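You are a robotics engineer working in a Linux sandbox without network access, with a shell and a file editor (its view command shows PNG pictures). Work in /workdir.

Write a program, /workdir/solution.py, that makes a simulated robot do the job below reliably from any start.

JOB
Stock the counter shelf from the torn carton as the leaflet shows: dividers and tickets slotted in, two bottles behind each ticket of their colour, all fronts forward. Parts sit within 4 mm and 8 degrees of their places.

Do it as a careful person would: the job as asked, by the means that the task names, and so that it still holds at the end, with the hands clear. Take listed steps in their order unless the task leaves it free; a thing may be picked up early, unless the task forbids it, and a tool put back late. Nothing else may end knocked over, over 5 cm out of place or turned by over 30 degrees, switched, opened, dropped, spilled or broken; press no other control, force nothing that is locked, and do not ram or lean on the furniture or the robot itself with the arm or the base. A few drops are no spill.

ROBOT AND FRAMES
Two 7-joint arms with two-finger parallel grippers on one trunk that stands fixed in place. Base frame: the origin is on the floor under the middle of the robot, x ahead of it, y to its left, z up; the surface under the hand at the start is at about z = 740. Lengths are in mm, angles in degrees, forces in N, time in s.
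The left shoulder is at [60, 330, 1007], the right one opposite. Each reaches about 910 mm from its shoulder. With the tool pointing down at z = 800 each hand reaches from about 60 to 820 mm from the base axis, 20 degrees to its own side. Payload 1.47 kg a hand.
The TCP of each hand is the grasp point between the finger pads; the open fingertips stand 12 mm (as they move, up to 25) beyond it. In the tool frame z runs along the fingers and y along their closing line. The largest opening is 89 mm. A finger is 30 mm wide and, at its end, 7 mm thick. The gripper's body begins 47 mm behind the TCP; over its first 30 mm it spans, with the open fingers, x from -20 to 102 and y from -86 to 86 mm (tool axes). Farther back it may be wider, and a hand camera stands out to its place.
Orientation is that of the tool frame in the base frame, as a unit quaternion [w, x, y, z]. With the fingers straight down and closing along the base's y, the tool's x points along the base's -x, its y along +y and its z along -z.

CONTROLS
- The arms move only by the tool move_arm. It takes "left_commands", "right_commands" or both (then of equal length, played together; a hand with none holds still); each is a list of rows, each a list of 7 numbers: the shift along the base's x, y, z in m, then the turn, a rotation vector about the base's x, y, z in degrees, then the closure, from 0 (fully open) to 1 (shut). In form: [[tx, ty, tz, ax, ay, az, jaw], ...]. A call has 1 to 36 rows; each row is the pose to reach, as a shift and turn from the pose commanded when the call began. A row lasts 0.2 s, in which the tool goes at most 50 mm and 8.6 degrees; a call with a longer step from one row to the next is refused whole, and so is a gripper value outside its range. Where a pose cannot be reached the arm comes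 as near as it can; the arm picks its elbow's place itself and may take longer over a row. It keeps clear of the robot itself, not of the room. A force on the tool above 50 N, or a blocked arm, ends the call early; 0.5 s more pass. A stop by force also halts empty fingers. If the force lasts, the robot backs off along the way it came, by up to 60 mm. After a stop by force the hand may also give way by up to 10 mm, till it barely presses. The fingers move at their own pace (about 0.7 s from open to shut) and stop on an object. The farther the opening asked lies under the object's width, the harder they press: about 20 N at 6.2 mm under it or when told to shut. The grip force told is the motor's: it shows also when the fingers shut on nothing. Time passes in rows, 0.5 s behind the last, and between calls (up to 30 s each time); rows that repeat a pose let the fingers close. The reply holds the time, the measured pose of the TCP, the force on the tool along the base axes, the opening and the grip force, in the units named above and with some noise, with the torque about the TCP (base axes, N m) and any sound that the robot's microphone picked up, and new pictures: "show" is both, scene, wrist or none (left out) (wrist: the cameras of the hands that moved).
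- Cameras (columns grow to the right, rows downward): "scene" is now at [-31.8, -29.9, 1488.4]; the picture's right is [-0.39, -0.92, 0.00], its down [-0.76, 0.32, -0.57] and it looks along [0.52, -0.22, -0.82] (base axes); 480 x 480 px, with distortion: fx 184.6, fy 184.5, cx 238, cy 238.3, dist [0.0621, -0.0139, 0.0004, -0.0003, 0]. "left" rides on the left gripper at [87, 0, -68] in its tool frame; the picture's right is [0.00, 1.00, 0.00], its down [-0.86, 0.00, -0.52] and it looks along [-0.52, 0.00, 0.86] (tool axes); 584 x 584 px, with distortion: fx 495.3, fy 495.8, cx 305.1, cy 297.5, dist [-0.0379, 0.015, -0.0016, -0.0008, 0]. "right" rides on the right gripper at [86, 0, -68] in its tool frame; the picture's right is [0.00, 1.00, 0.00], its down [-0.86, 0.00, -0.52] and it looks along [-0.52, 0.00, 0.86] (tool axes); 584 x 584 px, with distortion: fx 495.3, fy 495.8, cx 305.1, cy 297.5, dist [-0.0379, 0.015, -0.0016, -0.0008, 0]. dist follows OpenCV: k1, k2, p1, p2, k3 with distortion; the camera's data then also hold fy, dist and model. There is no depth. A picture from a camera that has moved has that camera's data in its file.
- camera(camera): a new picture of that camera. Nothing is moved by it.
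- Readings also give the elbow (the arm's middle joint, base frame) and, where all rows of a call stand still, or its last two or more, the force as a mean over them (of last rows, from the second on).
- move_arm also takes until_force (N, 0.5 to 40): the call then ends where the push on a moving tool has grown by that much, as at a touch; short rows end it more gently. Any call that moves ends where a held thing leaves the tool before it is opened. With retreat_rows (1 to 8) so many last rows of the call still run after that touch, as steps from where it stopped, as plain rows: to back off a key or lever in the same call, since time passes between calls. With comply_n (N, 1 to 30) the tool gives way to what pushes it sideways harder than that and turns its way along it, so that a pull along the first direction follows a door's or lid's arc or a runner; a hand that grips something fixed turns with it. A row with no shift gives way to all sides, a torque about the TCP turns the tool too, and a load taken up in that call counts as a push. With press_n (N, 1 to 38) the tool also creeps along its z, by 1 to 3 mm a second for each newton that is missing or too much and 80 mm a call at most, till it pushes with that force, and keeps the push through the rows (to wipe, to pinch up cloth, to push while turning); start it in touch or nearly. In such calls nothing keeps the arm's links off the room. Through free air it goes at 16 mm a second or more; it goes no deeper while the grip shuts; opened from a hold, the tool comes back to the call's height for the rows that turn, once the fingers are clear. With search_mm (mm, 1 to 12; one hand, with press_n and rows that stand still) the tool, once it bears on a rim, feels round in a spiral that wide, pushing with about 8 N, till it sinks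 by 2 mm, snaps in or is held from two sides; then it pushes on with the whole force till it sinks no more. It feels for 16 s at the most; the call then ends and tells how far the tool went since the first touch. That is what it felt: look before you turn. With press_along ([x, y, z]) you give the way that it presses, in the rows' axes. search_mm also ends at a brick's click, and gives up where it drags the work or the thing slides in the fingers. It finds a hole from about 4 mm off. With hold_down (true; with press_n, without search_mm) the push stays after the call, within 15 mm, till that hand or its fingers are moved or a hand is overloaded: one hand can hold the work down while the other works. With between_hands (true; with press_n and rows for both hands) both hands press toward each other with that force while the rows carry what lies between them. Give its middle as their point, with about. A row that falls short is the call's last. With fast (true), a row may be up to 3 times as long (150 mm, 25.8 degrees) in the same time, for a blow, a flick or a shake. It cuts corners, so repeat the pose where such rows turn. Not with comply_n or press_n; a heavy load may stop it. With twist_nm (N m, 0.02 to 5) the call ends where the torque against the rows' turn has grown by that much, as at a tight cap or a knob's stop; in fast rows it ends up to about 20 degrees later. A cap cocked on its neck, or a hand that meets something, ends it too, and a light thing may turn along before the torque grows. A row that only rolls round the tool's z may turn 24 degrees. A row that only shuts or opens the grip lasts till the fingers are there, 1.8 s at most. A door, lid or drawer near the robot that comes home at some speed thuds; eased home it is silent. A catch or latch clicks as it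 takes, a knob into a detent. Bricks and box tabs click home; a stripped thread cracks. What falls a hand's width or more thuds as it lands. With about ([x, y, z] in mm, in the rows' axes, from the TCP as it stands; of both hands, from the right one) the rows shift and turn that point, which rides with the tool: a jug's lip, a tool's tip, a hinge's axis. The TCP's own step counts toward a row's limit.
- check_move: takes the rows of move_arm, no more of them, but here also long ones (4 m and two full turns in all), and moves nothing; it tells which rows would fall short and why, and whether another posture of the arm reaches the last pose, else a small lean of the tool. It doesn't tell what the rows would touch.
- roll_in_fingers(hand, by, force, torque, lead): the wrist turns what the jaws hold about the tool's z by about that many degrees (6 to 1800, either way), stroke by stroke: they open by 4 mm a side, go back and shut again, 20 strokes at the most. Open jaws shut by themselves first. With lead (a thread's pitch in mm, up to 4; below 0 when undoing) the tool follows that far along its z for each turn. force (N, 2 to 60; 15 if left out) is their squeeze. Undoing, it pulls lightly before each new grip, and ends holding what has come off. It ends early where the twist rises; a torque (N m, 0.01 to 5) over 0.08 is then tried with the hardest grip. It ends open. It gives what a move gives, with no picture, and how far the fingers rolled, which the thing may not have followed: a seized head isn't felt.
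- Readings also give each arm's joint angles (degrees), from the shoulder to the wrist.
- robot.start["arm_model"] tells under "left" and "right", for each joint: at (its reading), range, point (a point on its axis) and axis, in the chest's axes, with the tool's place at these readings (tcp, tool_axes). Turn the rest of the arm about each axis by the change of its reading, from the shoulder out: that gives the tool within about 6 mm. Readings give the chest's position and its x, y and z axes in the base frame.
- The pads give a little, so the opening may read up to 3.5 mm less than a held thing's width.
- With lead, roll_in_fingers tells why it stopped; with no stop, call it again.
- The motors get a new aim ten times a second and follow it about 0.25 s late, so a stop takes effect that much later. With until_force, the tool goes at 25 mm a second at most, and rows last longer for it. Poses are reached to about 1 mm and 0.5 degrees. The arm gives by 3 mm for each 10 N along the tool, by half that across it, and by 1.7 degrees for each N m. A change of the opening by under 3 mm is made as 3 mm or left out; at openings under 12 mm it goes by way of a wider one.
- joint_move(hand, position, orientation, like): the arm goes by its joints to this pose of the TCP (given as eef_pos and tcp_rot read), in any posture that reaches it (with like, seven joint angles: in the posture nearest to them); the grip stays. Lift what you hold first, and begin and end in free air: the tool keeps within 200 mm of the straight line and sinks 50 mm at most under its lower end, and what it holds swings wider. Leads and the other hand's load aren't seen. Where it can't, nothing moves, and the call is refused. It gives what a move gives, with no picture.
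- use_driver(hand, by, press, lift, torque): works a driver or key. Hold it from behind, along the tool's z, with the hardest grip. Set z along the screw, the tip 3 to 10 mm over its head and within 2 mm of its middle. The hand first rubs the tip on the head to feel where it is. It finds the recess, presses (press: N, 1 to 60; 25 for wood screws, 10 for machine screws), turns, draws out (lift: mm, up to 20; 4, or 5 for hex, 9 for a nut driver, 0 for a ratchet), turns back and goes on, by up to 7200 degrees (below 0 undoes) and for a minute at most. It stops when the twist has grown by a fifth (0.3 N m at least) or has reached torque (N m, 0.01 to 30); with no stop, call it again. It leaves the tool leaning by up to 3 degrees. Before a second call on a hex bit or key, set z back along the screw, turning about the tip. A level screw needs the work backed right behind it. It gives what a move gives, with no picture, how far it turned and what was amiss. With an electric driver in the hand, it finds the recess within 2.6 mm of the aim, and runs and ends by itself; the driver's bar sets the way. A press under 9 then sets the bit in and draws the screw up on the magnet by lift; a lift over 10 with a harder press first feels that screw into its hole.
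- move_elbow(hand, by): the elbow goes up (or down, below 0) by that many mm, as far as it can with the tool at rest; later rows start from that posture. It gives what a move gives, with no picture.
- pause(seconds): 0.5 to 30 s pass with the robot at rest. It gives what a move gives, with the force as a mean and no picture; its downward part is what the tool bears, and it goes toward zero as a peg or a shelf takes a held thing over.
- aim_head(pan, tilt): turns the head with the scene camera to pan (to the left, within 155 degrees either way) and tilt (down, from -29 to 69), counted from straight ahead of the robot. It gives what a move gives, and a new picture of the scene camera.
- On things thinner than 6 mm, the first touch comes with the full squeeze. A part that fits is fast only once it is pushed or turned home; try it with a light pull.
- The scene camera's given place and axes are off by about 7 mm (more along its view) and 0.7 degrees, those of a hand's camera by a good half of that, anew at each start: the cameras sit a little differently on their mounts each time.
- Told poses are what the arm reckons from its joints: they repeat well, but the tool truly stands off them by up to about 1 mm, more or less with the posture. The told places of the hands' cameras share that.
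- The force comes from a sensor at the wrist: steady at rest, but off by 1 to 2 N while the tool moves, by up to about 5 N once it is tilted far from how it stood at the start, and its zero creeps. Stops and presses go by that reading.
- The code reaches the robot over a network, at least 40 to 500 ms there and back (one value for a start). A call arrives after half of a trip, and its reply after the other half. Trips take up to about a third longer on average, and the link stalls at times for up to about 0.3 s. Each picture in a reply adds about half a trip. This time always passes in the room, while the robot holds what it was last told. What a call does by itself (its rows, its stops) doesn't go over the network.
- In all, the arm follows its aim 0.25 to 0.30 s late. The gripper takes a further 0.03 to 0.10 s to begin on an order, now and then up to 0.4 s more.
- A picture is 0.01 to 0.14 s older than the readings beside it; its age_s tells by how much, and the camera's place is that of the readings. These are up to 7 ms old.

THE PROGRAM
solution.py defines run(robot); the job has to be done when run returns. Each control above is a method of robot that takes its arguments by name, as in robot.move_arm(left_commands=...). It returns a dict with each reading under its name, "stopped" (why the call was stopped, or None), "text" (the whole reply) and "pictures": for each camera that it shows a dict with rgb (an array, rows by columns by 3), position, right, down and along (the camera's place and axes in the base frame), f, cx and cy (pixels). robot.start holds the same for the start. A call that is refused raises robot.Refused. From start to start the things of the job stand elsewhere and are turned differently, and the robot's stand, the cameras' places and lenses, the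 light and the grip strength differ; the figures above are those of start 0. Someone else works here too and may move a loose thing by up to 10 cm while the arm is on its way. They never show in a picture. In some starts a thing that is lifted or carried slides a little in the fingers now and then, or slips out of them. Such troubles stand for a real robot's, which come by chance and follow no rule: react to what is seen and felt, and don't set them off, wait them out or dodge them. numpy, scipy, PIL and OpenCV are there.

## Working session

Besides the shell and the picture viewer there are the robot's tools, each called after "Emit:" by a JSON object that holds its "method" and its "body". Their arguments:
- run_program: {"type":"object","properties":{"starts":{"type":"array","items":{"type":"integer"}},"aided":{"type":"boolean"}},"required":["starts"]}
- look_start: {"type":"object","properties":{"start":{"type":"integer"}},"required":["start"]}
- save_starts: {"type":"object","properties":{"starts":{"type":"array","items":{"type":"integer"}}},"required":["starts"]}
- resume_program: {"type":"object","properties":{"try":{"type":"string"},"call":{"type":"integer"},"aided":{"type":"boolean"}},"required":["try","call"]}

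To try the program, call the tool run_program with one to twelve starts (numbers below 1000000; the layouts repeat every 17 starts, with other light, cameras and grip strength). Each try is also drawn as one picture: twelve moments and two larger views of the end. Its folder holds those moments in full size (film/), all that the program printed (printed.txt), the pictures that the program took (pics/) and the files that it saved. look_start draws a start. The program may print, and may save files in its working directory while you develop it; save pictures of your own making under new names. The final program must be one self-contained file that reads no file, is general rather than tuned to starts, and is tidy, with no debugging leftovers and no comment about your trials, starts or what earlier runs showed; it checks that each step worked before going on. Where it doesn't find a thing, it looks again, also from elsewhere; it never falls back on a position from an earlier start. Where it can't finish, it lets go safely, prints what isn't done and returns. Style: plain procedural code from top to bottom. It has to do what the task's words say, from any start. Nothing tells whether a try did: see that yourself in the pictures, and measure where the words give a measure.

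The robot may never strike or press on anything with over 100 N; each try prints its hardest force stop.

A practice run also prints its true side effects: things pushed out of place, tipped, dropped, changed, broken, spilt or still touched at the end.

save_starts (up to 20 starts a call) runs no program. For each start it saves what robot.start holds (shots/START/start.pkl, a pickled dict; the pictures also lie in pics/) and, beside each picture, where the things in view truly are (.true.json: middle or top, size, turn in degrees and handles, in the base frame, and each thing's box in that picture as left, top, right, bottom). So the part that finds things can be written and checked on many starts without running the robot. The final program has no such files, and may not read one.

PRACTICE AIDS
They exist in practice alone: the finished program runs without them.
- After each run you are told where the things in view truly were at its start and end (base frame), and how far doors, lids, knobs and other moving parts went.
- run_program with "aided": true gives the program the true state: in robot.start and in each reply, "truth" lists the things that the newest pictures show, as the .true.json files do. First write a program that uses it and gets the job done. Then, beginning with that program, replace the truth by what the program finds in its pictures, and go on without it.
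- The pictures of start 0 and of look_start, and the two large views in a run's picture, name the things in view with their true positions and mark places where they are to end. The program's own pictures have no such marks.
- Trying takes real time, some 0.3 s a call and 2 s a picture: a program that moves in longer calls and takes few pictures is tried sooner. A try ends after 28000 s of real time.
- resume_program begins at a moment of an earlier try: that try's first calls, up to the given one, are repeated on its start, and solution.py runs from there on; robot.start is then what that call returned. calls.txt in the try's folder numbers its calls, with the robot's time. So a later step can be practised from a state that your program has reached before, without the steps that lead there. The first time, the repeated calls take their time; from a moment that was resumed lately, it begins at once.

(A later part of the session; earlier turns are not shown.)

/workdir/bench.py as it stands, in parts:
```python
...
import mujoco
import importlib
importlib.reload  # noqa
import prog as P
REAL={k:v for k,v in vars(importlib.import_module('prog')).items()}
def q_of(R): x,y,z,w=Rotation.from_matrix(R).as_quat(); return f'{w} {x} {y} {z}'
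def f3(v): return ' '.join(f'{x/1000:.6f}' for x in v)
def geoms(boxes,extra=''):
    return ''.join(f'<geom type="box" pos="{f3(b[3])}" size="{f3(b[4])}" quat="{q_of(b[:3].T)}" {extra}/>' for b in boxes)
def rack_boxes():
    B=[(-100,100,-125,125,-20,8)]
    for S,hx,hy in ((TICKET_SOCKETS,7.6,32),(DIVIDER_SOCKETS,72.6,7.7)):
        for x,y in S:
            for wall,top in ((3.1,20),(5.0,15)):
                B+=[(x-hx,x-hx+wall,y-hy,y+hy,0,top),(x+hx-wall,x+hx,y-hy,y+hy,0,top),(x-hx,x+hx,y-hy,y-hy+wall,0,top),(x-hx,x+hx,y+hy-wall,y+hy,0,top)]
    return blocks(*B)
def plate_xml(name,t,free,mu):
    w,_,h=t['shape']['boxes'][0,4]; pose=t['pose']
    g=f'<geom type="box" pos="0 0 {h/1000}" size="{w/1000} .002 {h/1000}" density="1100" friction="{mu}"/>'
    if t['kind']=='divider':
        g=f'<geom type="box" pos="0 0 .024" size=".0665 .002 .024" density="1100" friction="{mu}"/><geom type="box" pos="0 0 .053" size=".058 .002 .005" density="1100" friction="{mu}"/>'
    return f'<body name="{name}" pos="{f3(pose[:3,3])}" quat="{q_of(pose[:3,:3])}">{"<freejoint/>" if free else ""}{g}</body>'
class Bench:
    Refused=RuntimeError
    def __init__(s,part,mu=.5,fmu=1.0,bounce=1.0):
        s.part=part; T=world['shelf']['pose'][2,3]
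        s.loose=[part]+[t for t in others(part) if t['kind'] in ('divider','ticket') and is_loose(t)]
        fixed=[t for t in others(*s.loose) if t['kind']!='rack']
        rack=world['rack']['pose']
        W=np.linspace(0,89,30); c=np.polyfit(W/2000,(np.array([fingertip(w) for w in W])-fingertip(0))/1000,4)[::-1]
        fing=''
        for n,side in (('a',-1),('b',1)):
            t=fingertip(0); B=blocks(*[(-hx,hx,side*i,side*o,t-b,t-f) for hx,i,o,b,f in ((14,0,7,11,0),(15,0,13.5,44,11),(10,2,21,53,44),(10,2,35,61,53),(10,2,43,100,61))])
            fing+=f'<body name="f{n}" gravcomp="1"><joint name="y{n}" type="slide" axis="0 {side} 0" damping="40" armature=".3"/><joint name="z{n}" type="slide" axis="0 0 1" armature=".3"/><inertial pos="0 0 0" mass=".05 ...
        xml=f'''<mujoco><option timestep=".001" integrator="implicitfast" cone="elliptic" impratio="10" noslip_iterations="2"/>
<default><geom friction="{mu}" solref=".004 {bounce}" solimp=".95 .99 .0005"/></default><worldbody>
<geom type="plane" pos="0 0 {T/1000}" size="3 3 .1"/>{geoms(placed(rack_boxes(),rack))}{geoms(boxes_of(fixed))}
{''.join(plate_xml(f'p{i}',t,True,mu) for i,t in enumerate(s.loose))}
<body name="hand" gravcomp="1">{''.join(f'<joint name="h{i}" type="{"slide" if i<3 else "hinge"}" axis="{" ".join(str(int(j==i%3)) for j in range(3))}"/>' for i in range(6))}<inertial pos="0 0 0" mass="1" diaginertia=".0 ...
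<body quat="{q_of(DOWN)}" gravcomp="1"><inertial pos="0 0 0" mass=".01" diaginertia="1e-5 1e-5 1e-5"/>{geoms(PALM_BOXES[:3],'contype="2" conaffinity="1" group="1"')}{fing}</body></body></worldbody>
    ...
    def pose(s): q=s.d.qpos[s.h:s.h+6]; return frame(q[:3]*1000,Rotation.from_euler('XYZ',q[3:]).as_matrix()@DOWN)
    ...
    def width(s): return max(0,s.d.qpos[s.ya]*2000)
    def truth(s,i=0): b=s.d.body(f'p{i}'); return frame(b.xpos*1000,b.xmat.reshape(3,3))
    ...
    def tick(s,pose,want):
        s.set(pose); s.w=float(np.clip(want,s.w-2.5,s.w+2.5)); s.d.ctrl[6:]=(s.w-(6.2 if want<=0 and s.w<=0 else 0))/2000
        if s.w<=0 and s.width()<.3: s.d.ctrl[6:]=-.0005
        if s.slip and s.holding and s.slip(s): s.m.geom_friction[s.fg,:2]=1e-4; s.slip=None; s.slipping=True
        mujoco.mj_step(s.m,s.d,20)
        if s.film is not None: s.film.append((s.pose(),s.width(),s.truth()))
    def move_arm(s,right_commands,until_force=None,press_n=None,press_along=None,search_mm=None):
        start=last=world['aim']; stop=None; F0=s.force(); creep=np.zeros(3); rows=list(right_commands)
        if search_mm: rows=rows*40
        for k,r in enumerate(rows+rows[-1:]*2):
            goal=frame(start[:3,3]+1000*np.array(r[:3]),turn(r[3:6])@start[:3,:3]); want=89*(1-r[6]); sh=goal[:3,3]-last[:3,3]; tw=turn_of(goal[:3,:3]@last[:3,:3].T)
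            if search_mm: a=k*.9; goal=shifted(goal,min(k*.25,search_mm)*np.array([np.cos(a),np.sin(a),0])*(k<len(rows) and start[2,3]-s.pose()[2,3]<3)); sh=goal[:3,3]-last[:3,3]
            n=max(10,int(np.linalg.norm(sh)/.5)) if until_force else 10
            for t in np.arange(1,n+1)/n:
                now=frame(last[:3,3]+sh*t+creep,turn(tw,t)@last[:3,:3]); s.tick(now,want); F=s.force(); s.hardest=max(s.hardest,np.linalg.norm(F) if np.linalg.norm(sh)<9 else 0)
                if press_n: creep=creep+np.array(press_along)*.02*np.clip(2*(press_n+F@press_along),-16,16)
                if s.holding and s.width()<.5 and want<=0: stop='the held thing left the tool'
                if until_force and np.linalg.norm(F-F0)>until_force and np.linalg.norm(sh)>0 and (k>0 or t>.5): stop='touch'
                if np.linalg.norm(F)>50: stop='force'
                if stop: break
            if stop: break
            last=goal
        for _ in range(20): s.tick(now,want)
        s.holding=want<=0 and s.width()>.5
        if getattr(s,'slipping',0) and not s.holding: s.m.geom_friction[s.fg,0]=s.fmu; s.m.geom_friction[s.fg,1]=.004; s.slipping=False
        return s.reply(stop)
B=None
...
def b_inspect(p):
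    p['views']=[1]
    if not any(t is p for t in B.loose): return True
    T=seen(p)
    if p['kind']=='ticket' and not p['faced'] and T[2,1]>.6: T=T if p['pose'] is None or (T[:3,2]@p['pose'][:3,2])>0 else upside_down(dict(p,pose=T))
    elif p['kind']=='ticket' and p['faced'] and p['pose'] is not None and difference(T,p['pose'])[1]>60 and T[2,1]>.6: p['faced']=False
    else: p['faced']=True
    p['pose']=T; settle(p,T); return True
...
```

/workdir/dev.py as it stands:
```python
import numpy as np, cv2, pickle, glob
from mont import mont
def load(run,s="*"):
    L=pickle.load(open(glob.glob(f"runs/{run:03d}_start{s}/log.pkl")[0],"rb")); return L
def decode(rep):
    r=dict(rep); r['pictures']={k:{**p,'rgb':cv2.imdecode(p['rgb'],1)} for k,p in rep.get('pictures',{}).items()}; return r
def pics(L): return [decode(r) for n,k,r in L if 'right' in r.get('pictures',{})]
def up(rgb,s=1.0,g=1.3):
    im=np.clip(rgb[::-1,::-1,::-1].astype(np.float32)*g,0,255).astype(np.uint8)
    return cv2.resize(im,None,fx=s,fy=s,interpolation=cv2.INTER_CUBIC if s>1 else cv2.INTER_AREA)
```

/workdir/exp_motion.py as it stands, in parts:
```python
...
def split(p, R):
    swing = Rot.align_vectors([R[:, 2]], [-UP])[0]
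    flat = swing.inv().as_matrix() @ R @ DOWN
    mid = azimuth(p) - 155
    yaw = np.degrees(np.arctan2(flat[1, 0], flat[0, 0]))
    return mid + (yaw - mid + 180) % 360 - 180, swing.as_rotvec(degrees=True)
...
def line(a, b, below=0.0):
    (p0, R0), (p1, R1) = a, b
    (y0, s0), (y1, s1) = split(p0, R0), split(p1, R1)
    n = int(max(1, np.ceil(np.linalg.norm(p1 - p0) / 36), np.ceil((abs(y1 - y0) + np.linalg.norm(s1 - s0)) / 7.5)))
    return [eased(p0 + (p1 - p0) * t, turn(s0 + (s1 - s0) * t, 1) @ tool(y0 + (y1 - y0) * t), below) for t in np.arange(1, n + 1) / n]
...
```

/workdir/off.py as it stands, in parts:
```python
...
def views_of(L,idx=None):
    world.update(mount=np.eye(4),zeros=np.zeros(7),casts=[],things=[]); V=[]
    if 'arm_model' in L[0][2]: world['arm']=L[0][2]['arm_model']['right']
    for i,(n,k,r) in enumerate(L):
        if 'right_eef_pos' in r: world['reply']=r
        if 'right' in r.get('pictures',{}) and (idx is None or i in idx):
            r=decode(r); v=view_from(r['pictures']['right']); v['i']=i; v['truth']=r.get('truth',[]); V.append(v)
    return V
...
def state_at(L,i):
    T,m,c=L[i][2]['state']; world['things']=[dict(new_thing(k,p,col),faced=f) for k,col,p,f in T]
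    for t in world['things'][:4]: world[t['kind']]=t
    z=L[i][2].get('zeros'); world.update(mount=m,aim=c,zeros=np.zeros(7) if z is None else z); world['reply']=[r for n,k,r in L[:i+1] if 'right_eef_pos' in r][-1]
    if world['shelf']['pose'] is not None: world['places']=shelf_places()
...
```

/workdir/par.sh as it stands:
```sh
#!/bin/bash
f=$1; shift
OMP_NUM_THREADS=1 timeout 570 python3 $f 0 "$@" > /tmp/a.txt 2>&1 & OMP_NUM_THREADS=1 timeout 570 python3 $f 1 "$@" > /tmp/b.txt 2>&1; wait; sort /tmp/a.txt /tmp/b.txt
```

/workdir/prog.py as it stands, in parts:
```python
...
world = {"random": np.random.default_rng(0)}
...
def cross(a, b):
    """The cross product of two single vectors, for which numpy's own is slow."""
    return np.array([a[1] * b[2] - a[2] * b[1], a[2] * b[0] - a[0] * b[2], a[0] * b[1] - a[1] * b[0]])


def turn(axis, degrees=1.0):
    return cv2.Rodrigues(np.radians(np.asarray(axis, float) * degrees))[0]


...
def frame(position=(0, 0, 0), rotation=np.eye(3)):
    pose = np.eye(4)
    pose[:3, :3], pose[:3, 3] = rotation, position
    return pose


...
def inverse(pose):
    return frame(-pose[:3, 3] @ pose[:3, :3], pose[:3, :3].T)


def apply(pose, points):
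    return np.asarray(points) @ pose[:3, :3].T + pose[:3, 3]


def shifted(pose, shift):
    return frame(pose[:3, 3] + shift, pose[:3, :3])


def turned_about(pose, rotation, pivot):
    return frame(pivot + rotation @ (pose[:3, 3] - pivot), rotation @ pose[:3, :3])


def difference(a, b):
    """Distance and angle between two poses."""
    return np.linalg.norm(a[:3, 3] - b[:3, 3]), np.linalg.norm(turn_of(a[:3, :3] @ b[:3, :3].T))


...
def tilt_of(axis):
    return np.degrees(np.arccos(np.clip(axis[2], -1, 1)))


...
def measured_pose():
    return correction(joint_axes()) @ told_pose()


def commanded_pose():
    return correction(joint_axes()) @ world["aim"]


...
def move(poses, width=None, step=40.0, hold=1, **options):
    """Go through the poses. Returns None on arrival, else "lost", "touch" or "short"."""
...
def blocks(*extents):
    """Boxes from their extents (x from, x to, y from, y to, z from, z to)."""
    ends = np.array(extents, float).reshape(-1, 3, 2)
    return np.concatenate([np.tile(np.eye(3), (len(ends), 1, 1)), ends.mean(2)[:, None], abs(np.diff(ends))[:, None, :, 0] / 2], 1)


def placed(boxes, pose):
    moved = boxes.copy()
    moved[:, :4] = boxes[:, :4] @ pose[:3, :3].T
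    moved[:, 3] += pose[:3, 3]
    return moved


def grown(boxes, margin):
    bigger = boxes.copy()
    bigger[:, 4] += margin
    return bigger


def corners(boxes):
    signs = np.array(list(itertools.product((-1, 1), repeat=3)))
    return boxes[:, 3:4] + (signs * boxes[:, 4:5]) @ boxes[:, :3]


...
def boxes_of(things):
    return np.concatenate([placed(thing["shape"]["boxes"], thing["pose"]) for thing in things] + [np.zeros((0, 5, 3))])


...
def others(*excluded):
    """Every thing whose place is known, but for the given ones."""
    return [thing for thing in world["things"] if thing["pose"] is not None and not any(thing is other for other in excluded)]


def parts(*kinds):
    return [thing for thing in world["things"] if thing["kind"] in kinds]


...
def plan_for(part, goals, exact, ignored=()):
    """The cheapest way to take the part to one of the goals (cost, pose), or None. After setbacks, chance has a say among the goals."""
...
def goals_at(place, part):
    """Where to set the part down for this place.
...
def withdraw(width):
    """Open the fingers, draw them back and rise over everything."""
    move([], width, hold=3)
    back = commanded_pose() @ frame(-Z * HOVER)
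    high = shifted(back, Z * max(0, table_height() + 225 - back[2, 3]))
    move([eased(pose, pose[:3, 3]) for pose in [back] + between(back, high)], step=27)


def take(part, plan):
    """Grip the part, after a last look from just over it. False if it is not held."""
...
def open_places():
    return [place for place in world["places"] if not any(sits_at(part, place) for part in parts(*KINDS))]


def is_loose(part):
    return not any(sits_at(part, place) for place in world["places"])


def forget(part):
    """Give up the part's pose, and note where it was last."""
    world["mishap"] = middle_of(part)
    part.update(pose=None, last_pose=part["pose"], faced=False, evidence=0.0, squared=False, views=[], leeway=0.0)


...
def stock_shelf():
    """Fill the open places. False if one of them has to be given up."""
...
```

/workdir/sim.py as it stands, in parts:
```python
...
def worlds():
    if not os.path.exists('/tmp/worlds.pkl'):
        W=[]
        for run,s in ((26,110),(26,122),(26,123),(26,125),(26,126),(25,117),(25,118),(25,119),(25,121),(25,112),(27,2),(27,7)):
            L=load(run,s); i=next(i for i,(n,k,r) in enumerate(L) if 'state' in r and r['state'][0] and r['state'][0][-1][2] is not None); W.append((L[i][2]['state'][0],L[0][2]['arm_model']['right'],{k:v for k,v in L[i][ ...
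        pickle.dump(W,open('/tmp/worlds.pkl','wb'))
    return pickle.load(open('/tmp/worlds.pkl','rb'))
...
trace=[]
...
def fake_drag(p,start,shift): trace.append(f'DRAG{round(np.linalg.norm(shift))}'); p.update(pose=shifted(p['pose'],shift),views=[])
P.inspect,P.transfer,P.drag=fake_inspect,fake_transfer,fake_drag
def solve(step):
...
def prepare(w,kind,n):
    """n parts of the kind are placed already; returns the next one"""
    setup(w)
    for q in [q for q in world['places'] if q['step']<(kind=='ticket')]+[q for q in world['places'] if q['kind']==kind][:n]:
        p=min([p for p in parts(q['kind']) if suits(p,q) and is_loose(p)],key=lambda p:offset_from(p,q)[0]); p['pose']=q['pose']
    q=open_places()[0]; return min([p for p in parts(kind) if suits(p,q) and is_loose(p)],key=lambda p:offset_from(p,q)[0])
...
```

```bash
cd /workdir && python3 - <<'E'
s=open('sim.py').read()
s=s.replace("P.inspect,P.transfer,P.drag=fake_inspect,fake_transfer,fake_drag","REAL=dict(vars(P))\nP.inspect,P.transfer,P.drag=fake_inspect,fake_transfer,fake_drag")
open('sim.py','w').write(s)
s=open('bench.py').read()
s=s.replace("import importlib\nimportlib.reload  # noqa\n","").replace("REAL={k:v for k,v in vars(importlib.import_module('prog')).items()}\n","")
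s=s.replace("    if not any(t is p for t in B.loose): return True","    if not any(t is p for t in B.loose) or p.get('done'): return True")
s+='''def b_transfer(p,plan):
    tag=f"{p['kind'][0]}{round(tilt_of(-(p['pose']@plan['entry'])[:3,2]))}/{round(tilt_of(-plan['target'][:3,2]))}"+'e'*plan['edgewise']+'c'*plan.get('crude',0)
    if p['kind']=='bottle':
        trace.append('B'); p.update(pose=plan['goal'],views=[],moves=p['moves']+1); return 'set down'
    i=[t is p for t in B.loose].index(True)
    if any(difference(plan['goal'],q['pose'])[0]<1 for q in world['places']) and not B.slip:
        if not take(p,plan): trace.append(tag+'!'); return 'missed'
        out=move([shifted(commanded_pose(),Z*100)]); off=difference(B.truth(i),measured_pose()@inverse(plan['grip']))
        if out or off[0]>5 or off[1]>9: trace.append(tag+'?'); move([shifted(commanded_pose(),-Z*98)],step=3,until_force=4); withdraw(plan['opened']); p['views']=[]; return 'put back'
        a=B.m.jnt_qposadr[B.m.body(f'p{i}').jntadr[0]]; B.d.qpos[a:a+7]=[2+i*.2,0,.77,1,0,0,0]; B.holding=False; move([],89)
        p.update(pose=plan['goal'],done=True,views=[])
        if p is B.part: trace.append(tag); raise StopIteration
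        trace.append('.'); return 'set down'
    out=REAL['transfer'](p,plan); trace.append(tag+{'missed':'!','lost':'L','put back':'P','set down':''}[out]); return out
def traced(name):
    def f(p,*a):
        i=[t is p for t in B.loose].index(True) if p['kind']!='bottle' else None
        if i is None: trace.append('Bdrag'); return
        was=B.truth(i); r=REAL[name](p,*a); trace.append(f"{name.upper()}{round(difference(was@frame(Z*25),B.truth(i)@frame(Z*25))[0])}"); return r
    return f
def b_refit(p,views):
    if any(t is p for t in B.loose): f=p['faced']; b_inspect(p); p['faced']=f
    return 1
P.inspect,P.transfer,P.take_stock,P.refit,P.snapshot,P.edge_support=b_inspect,b_transfer,b_stock,b_refit,lambda:None,lambda t,v:1
for n in ('drag','push'):
    if n in REAL: setattr(P,n,traced(n))
def episode(n,film=False):
    """drop number n: the world, the plate, and where all loose plates came to rest"""
    global B
    rng=np.random.default_rng(n); world['random']=np.random.default_rng(n); kind=('divider','ticket')[n//2%2]; W=worlds(); p=prepare(W[rng.integers(len(W))],kind,rng.integers(3+(kind=='ticket')))
    for q in parts('divider','ticket'): q['pose']=shifted(q['pose'],Z*.05)
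    mu=rng.uniform(.35,.7); B=Bench(p,mu,rng.uniform(.7,1.2),rng.uniform(.35,1)); place=open_places()[0]; b_inspect(p)
    plan=plan_for(p,goals_at(place,p),True); z0=(p['pose']@plan['grip'])[:3,3]; h=rng.uniform(25,110); far=0 if rng.random()<.6 else rng.uniform(0,230)
    B.slip=lambda s:s.pose()[2,3]-z0[2]>h and np.linalg.norm((s.pose()[:3,3]-z0)[:2])>=far
    with contextlib.redirect_stdout(io.StringIO()): out=REAL['transfer'](p,plan)
    B.slip=None; B.holding=False; B.m.geom_friction[B.fg,0]=B.fmu; B.m.geom_friction[B.fg,1]=.004
    if out!='lost': return None
    forget(p); B.hardest=0; B.film=[] if film else None
    return p
def recover(p):
    trace.clear(); world['places']=[q for q in world['places'] if q['step']<=(p['kind']=='ticket')]
    with contextlib.redirect_stdout(io.StringIO()) as o:
        try: ok=P.stock_shelf()
        except StopIteration: ok=True
    return ok,o.getvalue()
def picture(name):
    """from above and from the side, drawn from the boxes"""
    ims=[]; c=apply(B.truth(),Z*25)
    T=[dict(t,pose=B.truth([u is t for u in B.loose].index(True))) if any(u is t for u in B.loose) else t for t in others()]+[dict(B.part,pose=B.truth())]
    for R in (turn(Z,90),turn(X,-60)@turn(Z,90),turn(X,-65)@turn(Z,10)):
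        im=np.full((330,330,3),255,np.uint8)
        for t in T:
            for C in corners(boxes_of([t])):
                u=((C-c)@R.T)[:,:2]*(1.3,-1.3)+165
                for a,b in [(a,b) for a in range(8) for b in range(a) if bin(a^b).count('1')==1]: cv2.line(im,u[a].round().astype(int).tolist(),u[b].round().astype(int).tolist(),(0,0,255) if t is T[-1] else (200,120,0) if 'height' in t['shape'] else (120,120,120),1+(t is T[-1]),cv2.LINE_AA)
        ims.append(im)
    return np.hstack(ims)
if __name__=='__main__':
    half=int(sys.argv[1]); ns=list(map(int,sys.argv[3:])) if sys.argv[2]=='only' else range(int(sys.argv[2]),int(sys.argv[3]))
    for n in ns[half::2]:
        t=time.time(); p=episode(n)
        if p is None: print(f'{n:3d} not lost'); continue
        T=inverse(world['rack']['pose'])@B.truth(); m=apply(T,Z*p['shape']['height']/2).round(); os.makedirs('/tmp/bp',exist_ok=True); cv2.imwrite(f'/tmp/bp/{n}.png',picture(n))
        ok,log=(True,'') if os.environ.get('REST') else recover(p); open(f'/tmp/bp/{n}.txt','w').write(log)
        print(f'{n:3d}',p['kind'][0],world['rack']['pose'][:2,3].round(-1).astype(int),m.astype(int),'face',round(tilt_of(abs(T[:3,1]))),'up',round(tilt_of(T[:3,2])),'OK' if ok else 'FAIL',f'np{log.count("NOPLAN")}',' '.join(trace)[2:110],f'F{B.hardest:.0f}',round(time.time()-t),flush=True)
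'''
open('bench.py','w').write(s)
E
REST=1 ./par.sh bench.py 0 40
```

```text
                                                           ~~~~^^^^^^^^
                     ~~~~~~~^^^
    plan=plan_for(p,goals_at(place,p),True); z0=(p['pose']@plan['grip'])[:3,3]; h=rng.uniform(25,110); far=0 if rng.random()<.6 else rng.uniform(0,230)
    t=time.time(); p=episode(n)
  0 d [630   0] [-153  -68    7] face 4 up 90 OK np0  F0 2
  1 d [580  50] [ 0 58 37] face 90 up 0 OK np0  F0 2
  2 t [630   0] [  0 -63  29] face 90 up 0 OK np0  F0 1
  3 t [630   0] [-37 -72  30] face 43 up 47 OK np0  F0 1
  4 d [630   0] [-1 95 37] face 78 up 12 OK np0  F0 2
  5 d [630   0] [  0 105  37] face 78 up 12 OK np0  F0 2
  6 t [580  50] [-194 -166    2] face 0 up 90 OK np0  F0 2
  7 t [640 150] [-134  -80    2] face 0 up 90 OK np0  F0 2
  8 d [630   0] [-141 -133   29] face 90 up 0 OK np0  F0 2
  9 d [580  50] [-130 -110   27] face 23 up 90 OK np0  F0 2
  File "/workdir/bench.py", line 132, in episode
  File "/workdir/bench.py", line 160, in <module>
 10 t [630   0] [ 22 -73  29] face 80 up 10 OK np0  F0 1
 11 t [590  50] [-69 -67  28] face 66 up 24 OK np0  F0 2
 12 d [640   0] [ 0 21 37] face 78 up 12 OK np0  F0 2
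 13 d [630   0] [-103  -33   28] face 43 up 47 OK np0  F0 2
 14 t [590  50] [ 25 -72  29] face 90 up 0 OK np0  F0 1
 15 t [640 150] [-72 -71  29] face 80 up 10 OK np0  F0 2
 16 d [590   0] [ 0 63 37] face 78 up 12 OK np0  F0 2
 17 d [630   0] [ -1 105  37] face 78 up 12 OK np0  F0 2
 18 t [630   0] [ 75 -72  29] face 90 up 0 OK np0  F0 1
 20 d [630   0] [-1 21 37] face 78 up 12 OK np0  F0 2
 22 t [630   0] [-109 -112    8] face 16 up 74 OK np0  F0 2
 24 d [630 150] [ 3 -3 35] face 40 up 50 OK np0  F0 2
 26 t [630   0] [ 72 -71  29] face 80 up 10 OK np0  F0 1
 28 d [640   0] [  0 100  37] face 90 up 0 OK np0  F0 2
 30 t [590  50] [-153  -54    2] face 0 up 90 OK np0  F0 2
 32 d [630   0] [ -49 -244   44] face 10 up 91 OK np0  F0 3
 34 not lost
 36 d [630 150] [ 0 34 35] face 41 up 49 OK np0  F0 3
 38 t [590 100] [ 62 -71  30] face 40 up 50 OK np0  F0 1
Traceback (most recent call last):
TypeError: 'NoneType' object is not subscriptable
```

```bash
cd /workdir && python3 - <<'E'
s=open('bench.py').read()
s=s.replace("plan=plan_for(p,goals_at(place,p),True); z0","plan=plan_for(p,goals_at(place,p),True,parts('bottle')); z0")
s=s.replace("stop='the held thing left the tool'","stop='the held thing left the tool'")
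s=s.replace("        mujoco.mj_step(s.m,s.d,20)\n","        mujoco.mj_step(s.m,s.d,20)\n        if getattr(s,'slipping',0) and s.kick is not None and s.width()<3: s.d.qvel[:6]+=s.kick; s.kick=None\n")
s=s.replace("    B.slip=lambda","    B.kick=np.r_[rng.normal(0,.04,2),0,rng.normal(0,3,3)]*rng.uniform(.2,1.3)\n    B.slip=lambda")
open('bench.py','w').write(s)
E
REST=1 ./par.sh bench.py 0 60 | cut -c1-60 | paste - - 
```

```text
  0 d [630   0] [-117  111    7] face 11 up 79 OK np0  F0 2	  1 d [580  50] [ 0 58 37] face 90 up 0 OK np0  F0 2
  2 t [630   0] [ -6 -47  18] face 21 up 69 OK np0  F0 1	  3 t [630   0] [-38 -71  30] face 41 up 49 OK np0  F0 1
  4 d [630   0] [ 1 95 37] face 78 up 12 OK np0  F0 2	  5 d [630   0] [  0 100  37] face 90 up 0 OK np0  F0 2
  6 t [580  50] [-242 -165    2] face 0 up 90 OK np0  F0 1	  7 t [640 150] [-132  -80    2] face 0 up 90 OK np0  F0 1
  8 d [630   0] [-141 -145   27] face 64 up 26 OK np0  F0 2	  9 d [580  50] [-129 -111   28] face 23 up 90 OK np0  F0 2
 10 t [630   0] [ 25 -72  29] face 90 up 0 OK np0  F0 1	 11 t [590  50] [30 -6 18] face 17 up 89 OK np0  F0 2
 12 d [640   0] [ 1 16 37] face 90 up 0 OK np0  F0 2	 13 d [630   0] [-106  -33   31] face 50 up 41 OK np0  F0 2
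 14 t [590  50] [ 25 -72  29] face 90 up 0 OK np0  F0 1	 15 t [640 150] [-199  -96    2] face 0 up 90 OK np0  F0 1
 16 d [590   0] [ 0 53 37] face 78 up 12 OK np0  F0 2	 17 d [630   0] [  1 100  37] face 90 up 0 OK np0  F0 2
 18 t [630   0] [ 71 -73  35] face 80 up 17 OK np0  F0 1	 19 t [640   0] [-178 -112    2] face 0 up 90 OK np0  F0 1
 20 d [630   0] [-1 34 35] face 42 up 48 OK np0  F0 2	 21 d [590  50] [-63 -26  31] face 48 up 42 OK np0  F0 2
 22 t [630   0] [-151 -118    2] face 0 up 90 OK np0  F0 1	 23 t [630  50] [-178 -110    2] face 0 up 90 OK np0  F0 1
 24 d [630 150] [ 1 21 37] face 78 up 12 OK np0  F0 2	 25 d [590   0] [  4 -14  22] face 0 up 90 OK np0  F0 2
 26 t [630   0] [ 75 -73  29] face 90 up 0 OK np0  F0 1	 27 t [630  50] [-101 -129    9] face 16 up 90 OK np0  F0 1
 28 d [640   0] [ 0 95 37] face 78 up 12 OK np0  F0 1	 29 d [640 150] [ 0 16 37] face 90 up 0 OK np0  F0 2
 30 t [590  50] [-173  -58    2] face 0 up 90 OK np0  F0 1	 31 t [590   0] [  1 -81  22] face 0 up 90 OK np0  F0 1
 32 d [630   0] [ -51 -245   44] face 10 up 90 OK np0  F0 2	 33 d [630   0] [ 0 31 22] face 0 up 90 OK np0  F0 2
 34 not lost	 35 t [590  50] [ 63 -72  30] face 42 up 48 OK np0  F0 1
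 36 d [630 150] [ 3 36 34] face 37 up 53 OK np0  F0 2	 37 d [590  50] [  0 103  37] face 85 up 5 OK np0  F0 1
 38 t [590 100] [ 55 -70  17] face 21 up 111 OK np0  F0 1	 39 t [640 150] [-157  -99    2] face 0 up 90 OK np0  F0 1
 40 d [590   0] [ 83 -24  30] face 40 up 51 OK np0  F0 2	 41 d [640   0] [ 15 130  15] face 18 up 108 OK np0  F0 1
 42 t [590  50] [-131 -140    2] face 0 up 90 OK np0  F0 1	 43 t [590   0] [-57 -73  18] face 22 up 112 OK np0  F0 1
 44 d [630   0] [-49  -7  37] face 90 up 0 OK np0  F0 2	 45 d [640 150] [-148 -122   12] face 9 up 96 OK np0  F0 2
 46 t [590   0] [ 29 -72  33] face 80 up 13 OK np0  F0 1	 47 t [590  50] [-75 -72  33] face 90 up 8 OK np0  F0 1
 48 d [590  50] [-128  -56   32] face 24 up 81 OK np0  F0 2	 49 d [630  50] [ 1 58 37] face 90 up 0 OK np0  F0 1
 50 t [630   0] [-17 -90  29] face 78 up 12 OK np0  F0 1	 51 t [630 150] [  4 -70  22] face 0 up 90 OK np0  F0 1
 52 d [640 150] [-83 -12  37] face 90 up 0 OK np0  F0 2	 53 d [630   0] [-146 -139    7] face 4 up 90 OK np0  F0 2
 54 t [590  50] [-38 -72  30] face 42 up 48 OK np0  F0 1	 55 t [640 150] [-173 -153    2] face 0 up 90 OK np0  F0 1
 56 d [630 150] [ 0 95 37] face 78 up 12 OK np0  F0 1	 57 d [630  50] [-2 81 35] face 41 up 49 OK np0  F0 1
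 58 t [590   0] [ 56 -79  35] face 41 up 52 OK np0  F0 1	 59 t [630   0] [-75 -72  29] face 90 up 0 OK np0  F0 1
```

```bash
cd /workdir && ./par.sh bench.py 0 60 | cut -c1-170
```

```text
  0 d [630   0] [-117  111    7] face 11 up 79 OK np2 . DRAG53 d50/40e d50/40 F8 15
  1 d [580  50] [ 0 58 37] face 90 up 0 OK np0 d1/0 F4 3
  2 t [630   0] [ -6 -47  18] face 21 up 69 OK np0 t43/25e t1/0 F9 4
  3 t [630   0] [-38 -71  30] face 41 up 49 OK np0 t24/25e t2/0 F4 5
  4 d [630   0] [ 1 95 37] face 78 up 12 OK np0 d11/0 F4 3
  5 d [630   0] [  0 100  37] face 90 up 0 OK np0 d5/5 F4 2
  6 t [580  50] [-242 -165    2] face 0 up 90 OK np0 t40/50e t56/35 t1/0 F5 13
  7 t [640 150] [-132  -80    2] face 0 up 90 OK np0 t40/50e B t1/0 F4 5
  8 d [630   0] [-141 -145   27] face 64 up 26 OK np0 d27/5 F3 3
  9 d [580  50] [-129 -111   28] face 23 up 90 OK np0 d48/65e d50/40 F8 12
 10 t [630   0] [ 25 -72  29] face 90 up 0 OK np0 t1/0 F3 1
 11 t [590  50] [30 -6 18] face 17 up 89 OK np0 t23/5e t40/50e t1/0 F5 14
 12 d [640   0] [ 1 16 37] face 90 up 0 OK np0 d1/0 F6 3
 13 d [630   0] [-106  -33   31] face 50 up 41 OK np0 d42/5 F4 3
 14 t [590  50] [ 25 -72  29] face 90 up 0 OK np0 t1/0 F4 1
 15 t [640 150] [-199  -96    2] face 0 up 90 OK np0 t25/65e t41/50 B t10/10 F4 17
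 16 d [590   0] [ 0 53 37] face 78 up 12 OK np0 d13/0 F4 3
 17 d [630   0] [  1 100  37] face 90 up 0 OK np0 d6/5 F4 2
 18 t [630   0] [ 71 -73  35] face 80 up 17 OK np0 t17/0 F4 2
 19 t [640   0] [-178 -112    2] face 0 up 90 FAIL np0 B B t55/35e! . B . B B t60/30e! t55/35e! t55/35e! t60/30e! t55/35e! t60/30e! t55/35e! t60/30e! F21 19
 20 d [630   0] [-1 34 35] face 42 up 48 OK np5 . DRAG3 DRAG1 d14/5 . d65/40 F8 35
 21 d [590  50] [-63 -26  31] face 48 up 42 OK np0 d42/5 F4 6
 22 t [630   0] [-151 -118    2] face 0 up 90 OK np0 t40/50e t45/45 t1/0 F5 17
 23 t [630  50] [-178 -110    2] face 0 up 90 OK np0 t45/45e B t1/0 F8 11
 24 d [630 150] [ 1 21 37] face 78 up 12 OK np0 d36/35 F3 5
 25 d [590   0] [  4 -14  22] face 0 up 90 OK np0 d1/0e d35/55e d50/40 F11 23
 26 t [630   0] [ 75 -73  29] face 90 up 0 OK np0 t1/0 F3 2
 27 t [630  50] [-101 -129    9] face 16 up 90 OK np0 t38/35e t40/50 B t0/0 F4 21
 28 d [640   0] [ 0 95 37] face 78 up 12 OK np0 d12/0 F3 3
 29 d [640 150] [ 0 16 37] face 90 up 0 OK np0 d14/15 F3 4
 30 t [590  50] [-173  -58    2] face 0 up 90 OK np0 t40/50e t1/0 F4 5
 31 t [590   0] [  1 -81  22] face 0 up 90 OK np0 t41/50e t50/40 t3/0 F4 19
 32 d [630   0] [ -51 -245   44] face 10 up 90 OK np0 d41/40e d51/40 F4 11
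 33 d [630   0] [ 0 31 22] face 0 up 90 OK np0 d35/55e d50/40 F8 11
 34 not lost
 35 t [590  50] [ 63 -72  30] face 42 up 48 OK np0 t17/30e t1/0 F4 6
 36 d [630 150] [ 3 36 34] face 37 up 53 FAIL np15 d44/45 . DRAG4 DRAG3 DRAG1 DRAG2 DRAG2 B DRAG5 DRAG2 F10 101
 37 d [590  50] [  0 103  37] face 85 up 5 OK np0 d15/15 F3 3
 38 t [590 100] [ 55 -70  17] face 21 up 111 FAIL np0 t7/15e B t40/50e! . . t40/50e! t40/50e! t40/50e! t40/50e! t40/50e! t40/50e! t40/50e! t40/50e! t40/50e! t40/5 F49 28
 39 t [640 150] [-157  -99    2] face 0 up 90 OK np0 t45/45e B t1/0 F3 6
 40 d [590   0] [ 83 -24  30] face 40 up 51 OK np0 d50/5 F13 6
 41 d [640   0] [ 15 130  15] face 18 up 108 OK np0 d57/40e d18/0 d50/40 F9 33
 42 t [590  50] [-131 -140    2] face 0 up 90 OK np0 t35/55e t44/45 t2/0 F4 17
 43 t [590   0] [-57 -73  18] face 22 up 112 OK np0 t3/20e t40/50e B t1/0 F4 24
 44 d [630   0] [-49  -7  37] face 90 up 0 OK np0 d2/0 F4 4
 45 d [640 150] [-148 -122   12] face 9 up 96 OK np0 d42/55e d64/25 F9 13
 46 t [590   0] [ 29 -72  33] face 80 up 13 OK np0 t13/0 F4 2
 47 t [590  50] [-75 -72  33] face 90 up 8 OK np0 t9/0 F3 2
 48 d [590  50] [-128  -56   32] face 24 up 81 OK np0 d57/55e d50/40 F8 15
 49 d [630  50] [ 1 58 37] face 90 up 0 OK np0 d9/10 F3 3
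 50 t [630   0] [-17 -90  29] face 78 up 12 OK np0 t12/0 F3 2
 51 t [630 150] [  4 -70  22] face 0 up 90 OK np0 t6/5e t40/50e t0/0 F5 36
 52 d [640 150] [-83 -12  37] face 90 up 0 OK np0 d10/10 F3 4
 53 d [630   0] [-146 -139    7] face 4 up 90 OK np0 d59/35e d51/40 F9 13
 54 t [590  50] [-38 -72  30] face 42 up 48 OK np0 t24/25e t1/0 F9 7
 55 t [640 150] [-173 -153    2] face 0 up 90 OK np0 t45/45e t1/0 F5 5
 56 d [630 150] [ 0 95 37] face 78 up 12 OK np0 d29/25 F3 4
 57 d [630  50] [-2 81 35] face 41 up 49 OK np0 d48/0 F3 5
 58 t [590   0] [ 56 -79  35] face 41 up 52 OK np0 t17/40e t7/0 F4 6
 59 t [630   0] [-75 -72  29] face 90 up 0 OK np0 t1/0 F4 2
```

```bash
cd /workdir && cat > bg.sh <<'E'
#!/bin/bash
# run the bench on a frozen copy of the program, in the background
tag=$1; shift; mkdir -p /tmp/fz_$tag; cp *.py /tmp/fz_$tag/; ln -sfn /workdir/runs /tmp/fz_$tag/runs; cd /tmp/fz_$tag
for h in 0 1; do OMP_NUM_THREADS=1 python3 bench.py $h "$@" > /tmp/$tag.$h.txt 2>&1 & done; wait
E
chmod +x bg.sh; (./bg.sh b0 60 260 > /dev/null 2>&1 &) ; grep -h "MISS\|EDGE\|PLAN" /tmp/bp/38.txt | head -12; grep -h "MISS\|EDGE\|PLAN" /tmp/bp/19.txt | head -12; python3 - <<'E'
import cv2,numpy as np
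cv2.imwrite('v/a.png',np.vstack([cv2.imread(f'/tmp/bp/{n}.png') for n in (19,36,38)]))
E
```

```text
PLAN ticket yellow False 118.6 [ 0. 24. 11.] lean 7 15 66 72 [322.  -5. 742.]
EDGE 2.6
PLAN bottle black False 4.2 [  0.   0. 100.] lean 0 0 51 51 [ 400. -500.  740.]
PLAN ticket yellow False 68.9 [ 0. 25. 35.] lean 40 50 72 72 [551. 158. 748.]
PLAN ticket blue True 0.0 [ 0. -0. 46.] lean 0 0 24 24 [ 490. -235.  760.]
PLAN ticket black True 7.0 [ 0. -0. 46.] lean 1 0 24 13 [ 490. -305.  760.]
PLAN ticket yellow False 68.6 [ 0. 25. 35.] lean 40 50 72 72 [511.  28. 748.]
PLAN ticket yellow False 69.7 [ 0. 25. 35.] lean 40 50 72 72 [511.  28. 748.]
PLAN ticket yellow False 72.5 [ 0. 25. 35.] lean 40 50 72 61 [561.  28. 748.]
PLAN ticket yellow False 73.2 [ 0. 25. 35.] lean 40 50 72 61 [561.  28. 748.]
PLAN ticket yellow False 69.5 [ 0. 25. 35.] lean 40 50 72 72 [511.  28. 748.]
PLAN ticket yellow False 63.6 [ 0. 25. 35.] lean 40 50 72 72 [511.  28. 748.]
PLAN bottle pink False 3.9 [  0.  -0. 108.] lean 0 0 51 51 [ 400. -220.  740.]
PLAN bottle pink False 2.3 [  0.   0. 100.] lean 0 0 51 51 [340. -60. 740.]
PLAN ticket yellow False 67.8 [ 0. 23. 36.] lean 55 35 72 72 [601.  58. 748.]
MISS -78.6 71.39615950869478
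PLAN ticket blue True 0.0 [ 0.  0. 46.] lean 1 0 24 24 [ 540. -335.  760.]
PLAN bottle yellow False 3.7 [  0.  -0. 100.] lean 0 0 51 51 [ 400. -260.  740.]
PLAN ticket black True 0.0 [ 0.  0. 46.] lean 1 0 24 24 [ 540. -405.  760.]
PLAN bottle yellow False 4.7 [-1.  0. 99.] lean 5 5 51 51 [ 340. -160.  740.]
PLAN bottle yellow False 6.7 [-1.  0. 99.] lean 5 5 51 51 [ 340. -540.  740.]
PLAN ticket yellow False 71.8 [ 0. 22. 37.] lean 60 30 72 72 [601.  16. 748.]
MISS -78.8 68.9708635391497
PLAN ticket yellow False 70.7 [ 0. 23. 36.] lean 55 35 72 72 [601.  58. 748.]
```

View /workdir/v/a.png

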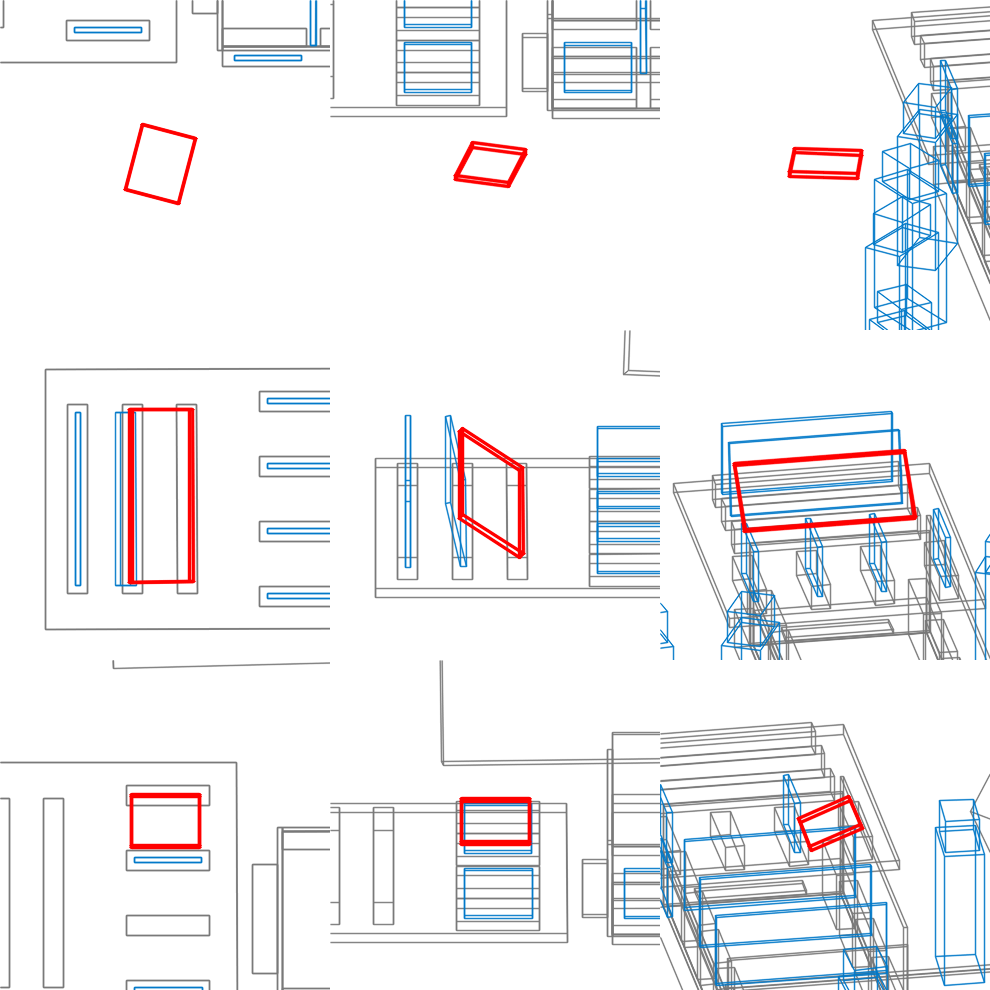

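```bash
cd /workdir && pkill -f bench.py; python3 - <<'E'
s=open('bench.py').read()
s=s.replace("if t['kind']!='rack']","if t['kind'] not in ('rack','bottle')]; s.bottles=[t for t in others() if t['kind']=='bottle']")
s=s.replace("<body name=\"hand\"","{''.join(f'<body mocap=\"true\" pos=\"{f3(t[\"pose\"][:3,3])}\" quat=\"{q_of(t[\"pose\"][:3,:3])}\">{geoms(grown(t[\"shape\"][\"boxes\"],-1))}</body>' for t in s.bottles)}\n<body name=\"hand\"")
s=s.replace("trace.append('B'); p.update","i=[t is p for t in B.bottles].index(True); B.d.mocap_pos[i]=plan['goal'][:3,3]/1000; B.d.mocap_quat[i]=list(map(float,q_of(plan['goal'][:3,:3]).split()))\n        trace.append('B'); p.update")
open('bench.py','w').write(s)
E
./par.sh bench.py only 19 38; (./bg.sh b0 60 260 > /dev/null 2>&1 &); sleep 500; sort -n /tmp/b0.?.txt | awk '/FAIL|np[1-9]|!|\?|[0-9e][LP] /' | cut -c1-170; cat /tmp/b0.?.txt | wc -l
```

```text
 19 t [640   0] [-178 -112    2] face 0 up 90 OK np0 B B t55/35e t0/0 F4 8
 38 t [590 100] [ 55 -70  17] face 21 up 111 OK np0 t7/15e B t40/50e t0/0 F5 25
 62 t [580  50] [-173 -154    2] face 0 up 90 OK np0 t45/45e! . t40/50e t39/50 t2/0 F4 21
 81 d [630  50] [ 1 76 35] face 42 up 48 OK np4 DRAG4 B d29/25 . DRAG184 d0/0e d35/55e d61/30 F10 90
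 92 d [580  50] [-22  63  22] face 0 up 90 OK np1 . d46/45e d0/0 d51/40 F9 32
 97 d [590  50] [-18 125  14] face 25 up 115 OK np2 d41/55e! DRAG154 d35/55e d2/0 d52/40 F7 43
108 d [630  50] [ 1 74 22] face 0 up 90 OK np1 d45/45e d65/25 F4 15
110 t [640   0] [-14 -92  20] face 30 up 60 OK np2 DRAG33 t33/35e t51/40 B t1/0 F6 41
129 d [590   0] [-154 -149   19] face 28 up 63 OK np0 B d45/55eL S . d35/55e d50/40 F4 24
140 d [640   0] [-13 119  17] face 25 up 115 OK np1 d47/45e! DRAG157 d50/40e d1/0 d51/40 F7 54
82
```

```bash
sleep 570; cat /tmp/b0.?.txt | wc -l
```

```text
179
```

```bash
sleep 240; sort -n /tmp/b0.?.txt | awk '/FAIL|np[1-9]|!|\?|[0-9e][LP] /' | cut -c1-170; cat /tmp/b0.?.txt | wc -l
```

```text
 62 t [580  50] [-173 -154    2] face 0 up 90 OK np0 t45/45e! . t40/50e t39/50 t2/0 F4 21
 81 d [630  50] [ 1 76 35] face 42 up 48 OK np4 DRAG4 B d29/25 . DRAG184 d0/0e d35/55e d61/30 F10 90
 92 d [580  50] [-22  63  22] face 0 up 90 OK np1 . d46/45e d0/0 d51/40 F9 32
 97 d [590  50] [-18 125  14] face 25 up 115 OK np2 d41/55e! DRAG154 d35/55e d2/0 d52/40 F7 43
108 d [630  50] [ 1 74 22] face 0 up 90 OK np1 d45/45e d65/25 F4 15
110 t [640   0] [-14 -92  20] face 30 up 60 OK np2 DRAG33 t33/35e t51/40 B t1/0 F6 41
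129 d [590   0] [-154 -149   19] face 28 up 63 OK np0 B d45/55eL S . d35/55e d50/40 F4 24
140 d [640   0] [-13 119  17] face 25 up 115 OK np1 d47/45e! DRAG157 d50/40e d1/0 d51/40 F7 54
157 d [630  50] [-25 -19  21] face 22 up 68 OK np3 . . DRAG12 DRAG6 d20/5e d30/60e d61/30 F9 80
168 d [630 150] [ 5 20 22] face 0 up 90 OK np1 d51/50 . d36/35 . d20/20e d35/55e d65/25 F4 62
176 d [590 100] [ -9 141   7] face 10 up 100 OK np2 DRAG195 d0/0e d35/55e d51/40 F7 60
191 t [590  50] [-100 -121   10] face 0 up 90 OK np2 DRAG101 t45/45e t35/55 t1/0 F7 16
196 d [590  50] [  0 119  34] face 39 up 51 OK np2 DRAG166 d39/55e d0/0 d50/40 F10 40
197 d [640 150] [-152 -136   19] face 25 up 65 OK np0 B d46/55e! B B d61/40e d63/25 F51 39
200 d [630  50] [-2 79 33] face 32 up 58 OK np4 DRAG1 B d61/60 . DRAG61 d0/0e d35/55e d55/35 F19 93
204 d [630   0] [ 0 76 35] face 42 up 48 OK np3 DRAG3 d17/10 . d65/40 d3/0 F42 33
233 d [590  50] [-26  21  22] face 0 up 90 OK np1 . . d45/45e d2/0 d50/40 F4 36
241 d [580  50] [ 0 34 35] face 42 up 48 OK np4 . DRAG4 . DRAG169 d25/65e d51/40 F8 42
255 t [590 100] [ 12 -84  20] face 24 up 67 OK np2 DRAG44 t21/50e t40/50 t1/0 F6 26
189
```

```bash
cd /workdir && pkill -f bench.py; python3 - <<'E'
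s=open('bench.py').read()
s=s.replace("""+geoms(B,f'contype="2" conaffinity="1" friction="{fmu} .004" condim="4" priority="1" group="1"')+'</body>'""",
"""+geoms(B,f'contype="2" conaffinity="1" friction="{mu*tipmu}" group="1"')+geoms(blocks((-13.8,13.8,0,side*1.5,t-40,t-.25)),f'contype="2" conaffinity="1" friction="{fmu} .004" condim="4" priority="1" group="1"')+'</body>'""")
s=s.replace("for hx,i,o,b,f in ((14,0,7,11,0),(15,0,13.5,44,11)","for hx,i,o,b,f in ((14,1,7,11,0),(15,1,13.5,44,11)")
s=s.replace("def __init__(s,part,mu=.5,fmu=1.0,bounce=1.0):","def __init__(s,part,mu=.5,fmu=1.0,bounce=1.0,tipmu=float(os.environ.get('TIP',1.2))):")
s=s.replace("""def recover(p):""","""def real(run,s,call,colour,mu=.5):
    global B
    L=load(run,s); views_of(L,[4]); state_at(L,call); world['mishap']=None
    p=[t for t in parts('ticket','divider') if t['colour']==colour and is_loose(t) and tilt_of(t['pose'][:3,2])>25][0]
    p['pose']=shifted(p['pose'],Z*.7); B=Bench(p,mu,1.0); forget(p); return p
def recover(p):""")
s=s.replace("t=time.time(); p=episode(n)","t=time.time(); p=real(29,129,264,'pink',.3+.1*(n-9000)) if n>=9000 else episode(n)")
s=s.replace("        ok,log=","        if os.environ.get('HARD') and (tilt_of(abs(T[:3,1]))>55 or m[2]<3 and n%5): continue\n        ok,log=")
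s=s.replace("rng.normal(0,3,3)]*rng.uniform(.2,1.3)","rng.normal(0,3,3)]*rng.uniform(.2,1.3)*(1+.6*(n>=1000))")
open('bench.py','w').write(s)
E
TIP=1.2 ./par.sh bench.py only 9000 9002 9004 9006 | cut -c1-200;  TIP=1.6 ./par.sh bench.py only 9002 9004 | cut -c1-200
```

```text
9000 t [630   0] [-11 -76  20] face 20 up 109 OK np2 DRAG31 t40/30e t40/50 t1/0 F8 19
9002 t [630   0] [-11 -76  20] face 20 up 109 OK np2 DRAG27 t49/15e t49/40 t1/0 F6 18
9004 t [630   0] [-11 -76  20] face 20 up 109 OK np2 DRAG27 t29/35e t41/50 t0/0 F6 18
9006 t [630   0] [-11 -76  20] face 20 up 109 OK np2 DRAG27 t30/35e t44/45 t0/0 F6 19
9002 t [630   0] [-11 -76  20] face 20 up 109 FAIL np13 DRAG38 DRAG20 F6 15
9004 t [630   0] [-11 -76  20] face 20 up 109 OK np4 DRAG38 DRAG1 DRAG14 t30/30e t1/0 F12 10
```

```bash
cd /workdir && python3 - <<'E'
s=open('bench.py').read()
s=s.replace('friction="{mu*tipmu}"','friction="{tipmu}"').replace("get('TIP',1.2)","get('TIP',.7)")
s=s.replace("{geoms(placed(rack_boxes(),rack))}","""{geoms(placed(rack_boxes(),rack),f'friction="{mu+.15}"')}""")
s=s.replace('<default><geom friction="{mu}"','<default><geom friction=".4"').replace("plate_xml(f'p{i}',t,True,mu)","plate_xml(f'p{i}',t,True,.4)")
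open('bench.py','w').write(s)
E
./par.sh bench.py only 9000 9002 9004 9006 | cut -c1-200; (HARD=1 ./bg.sh b1 1000 1300 > /dev/null 2>&1 &); sleep 420;  cat /tmp/b1.?.txt | wc -l
```

```text
9000 t [630   0] [-11 -76  20] face 20 up 109 OK np2 DRAG39 t14/55e t1/0 F8 6
9002 t [630   0] [-11 -76  20] face 20 up 109 OK np2 DRAG16 t42/35e t40/50 t1/0 F8 20
9004 t [630   0] [-11 -76  20] face 20 up 109 OK np3 DRAG3 DRAG3 t39/45e t43/45 t1/0 F7 20
9006 t [630   0] [-11 -76  20] face 20 up 109 OK np4 DRAG3 DRAG1 DRAG2 t60/20e t36/55 t0/0 F7 20
31
```

```bash
cd /workdir && cat > t61.py <<'E'
from off import *
import prog as P, sys, re
txt=open('runs/029_start129/printed.txt').read(); L=load(29,129); views_of(L,[4])
calls=[int(m[1]) for m in re.finditer(r'NOPLAN.* (\d+)\n',txt)]
base=P.grips
def rolled(rolls,twists):
    def g(part):
        out=base(part); up=part['pose'][2,:3]
        for c in [c for c in out if c['edgewise']]:
            axis=c['grip'][:3,1]; about=np.cross(axis,Y); pad=c['grip'][:3,3]*(1,0,1)+c['grip'][:3,2]*(1,0,1)*10
            for r,t in itertools.product(rolls,twists):
                if r or t:
                    G=shifted(turned_about(c['grip'],turn(Y,t)@turn(about,r),pad),-Y*np.sign(up[1])*c['width']/2*abs(np.sin(np.radians(r))))
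                    out.append(dict(c,grip=G,entry=G,cost=c['cost']+abs(r)+abs(t),gap=c['gap']+abs(t)*.5))
        return out
    return g
for name,g in (('base',base),('roll10',rolled((0,10,-10),(0,))),('roll20',rolled((0,10,-10,20,-20),(0,))),('twist',rolled((0,),(0,12,-12))),('both',rolled((0,10,-10),(0,12,-12)))):
    P.grips=g; res=[]; t=time.time()
    for c in calls:
        state_at(L,c); part=[p for p in parts('ticket') if p['colour']=='pink'][0]
        plan=plan_for(part,[(0,shifted(part['pose'],Z*20))],False); res.append(None if plan is None else round(plan['cost']))
    print(name,res,round(time.time()-t))
E
python3 t61.py;  cat /tmp/b1.?.txt | wc -l
```

```text
base [None, None, None, None, None, None, None, None] 4
roll10 [55, 55, 58, 75, None, None, None, None] 9
roll20 [55, 55, 58, 75, None, None, None, None] 14
twist [None, None, 87, None, None, None, None, None] 11
both [55, 55, 58, 75, None, None, 88, None] 24
34
```

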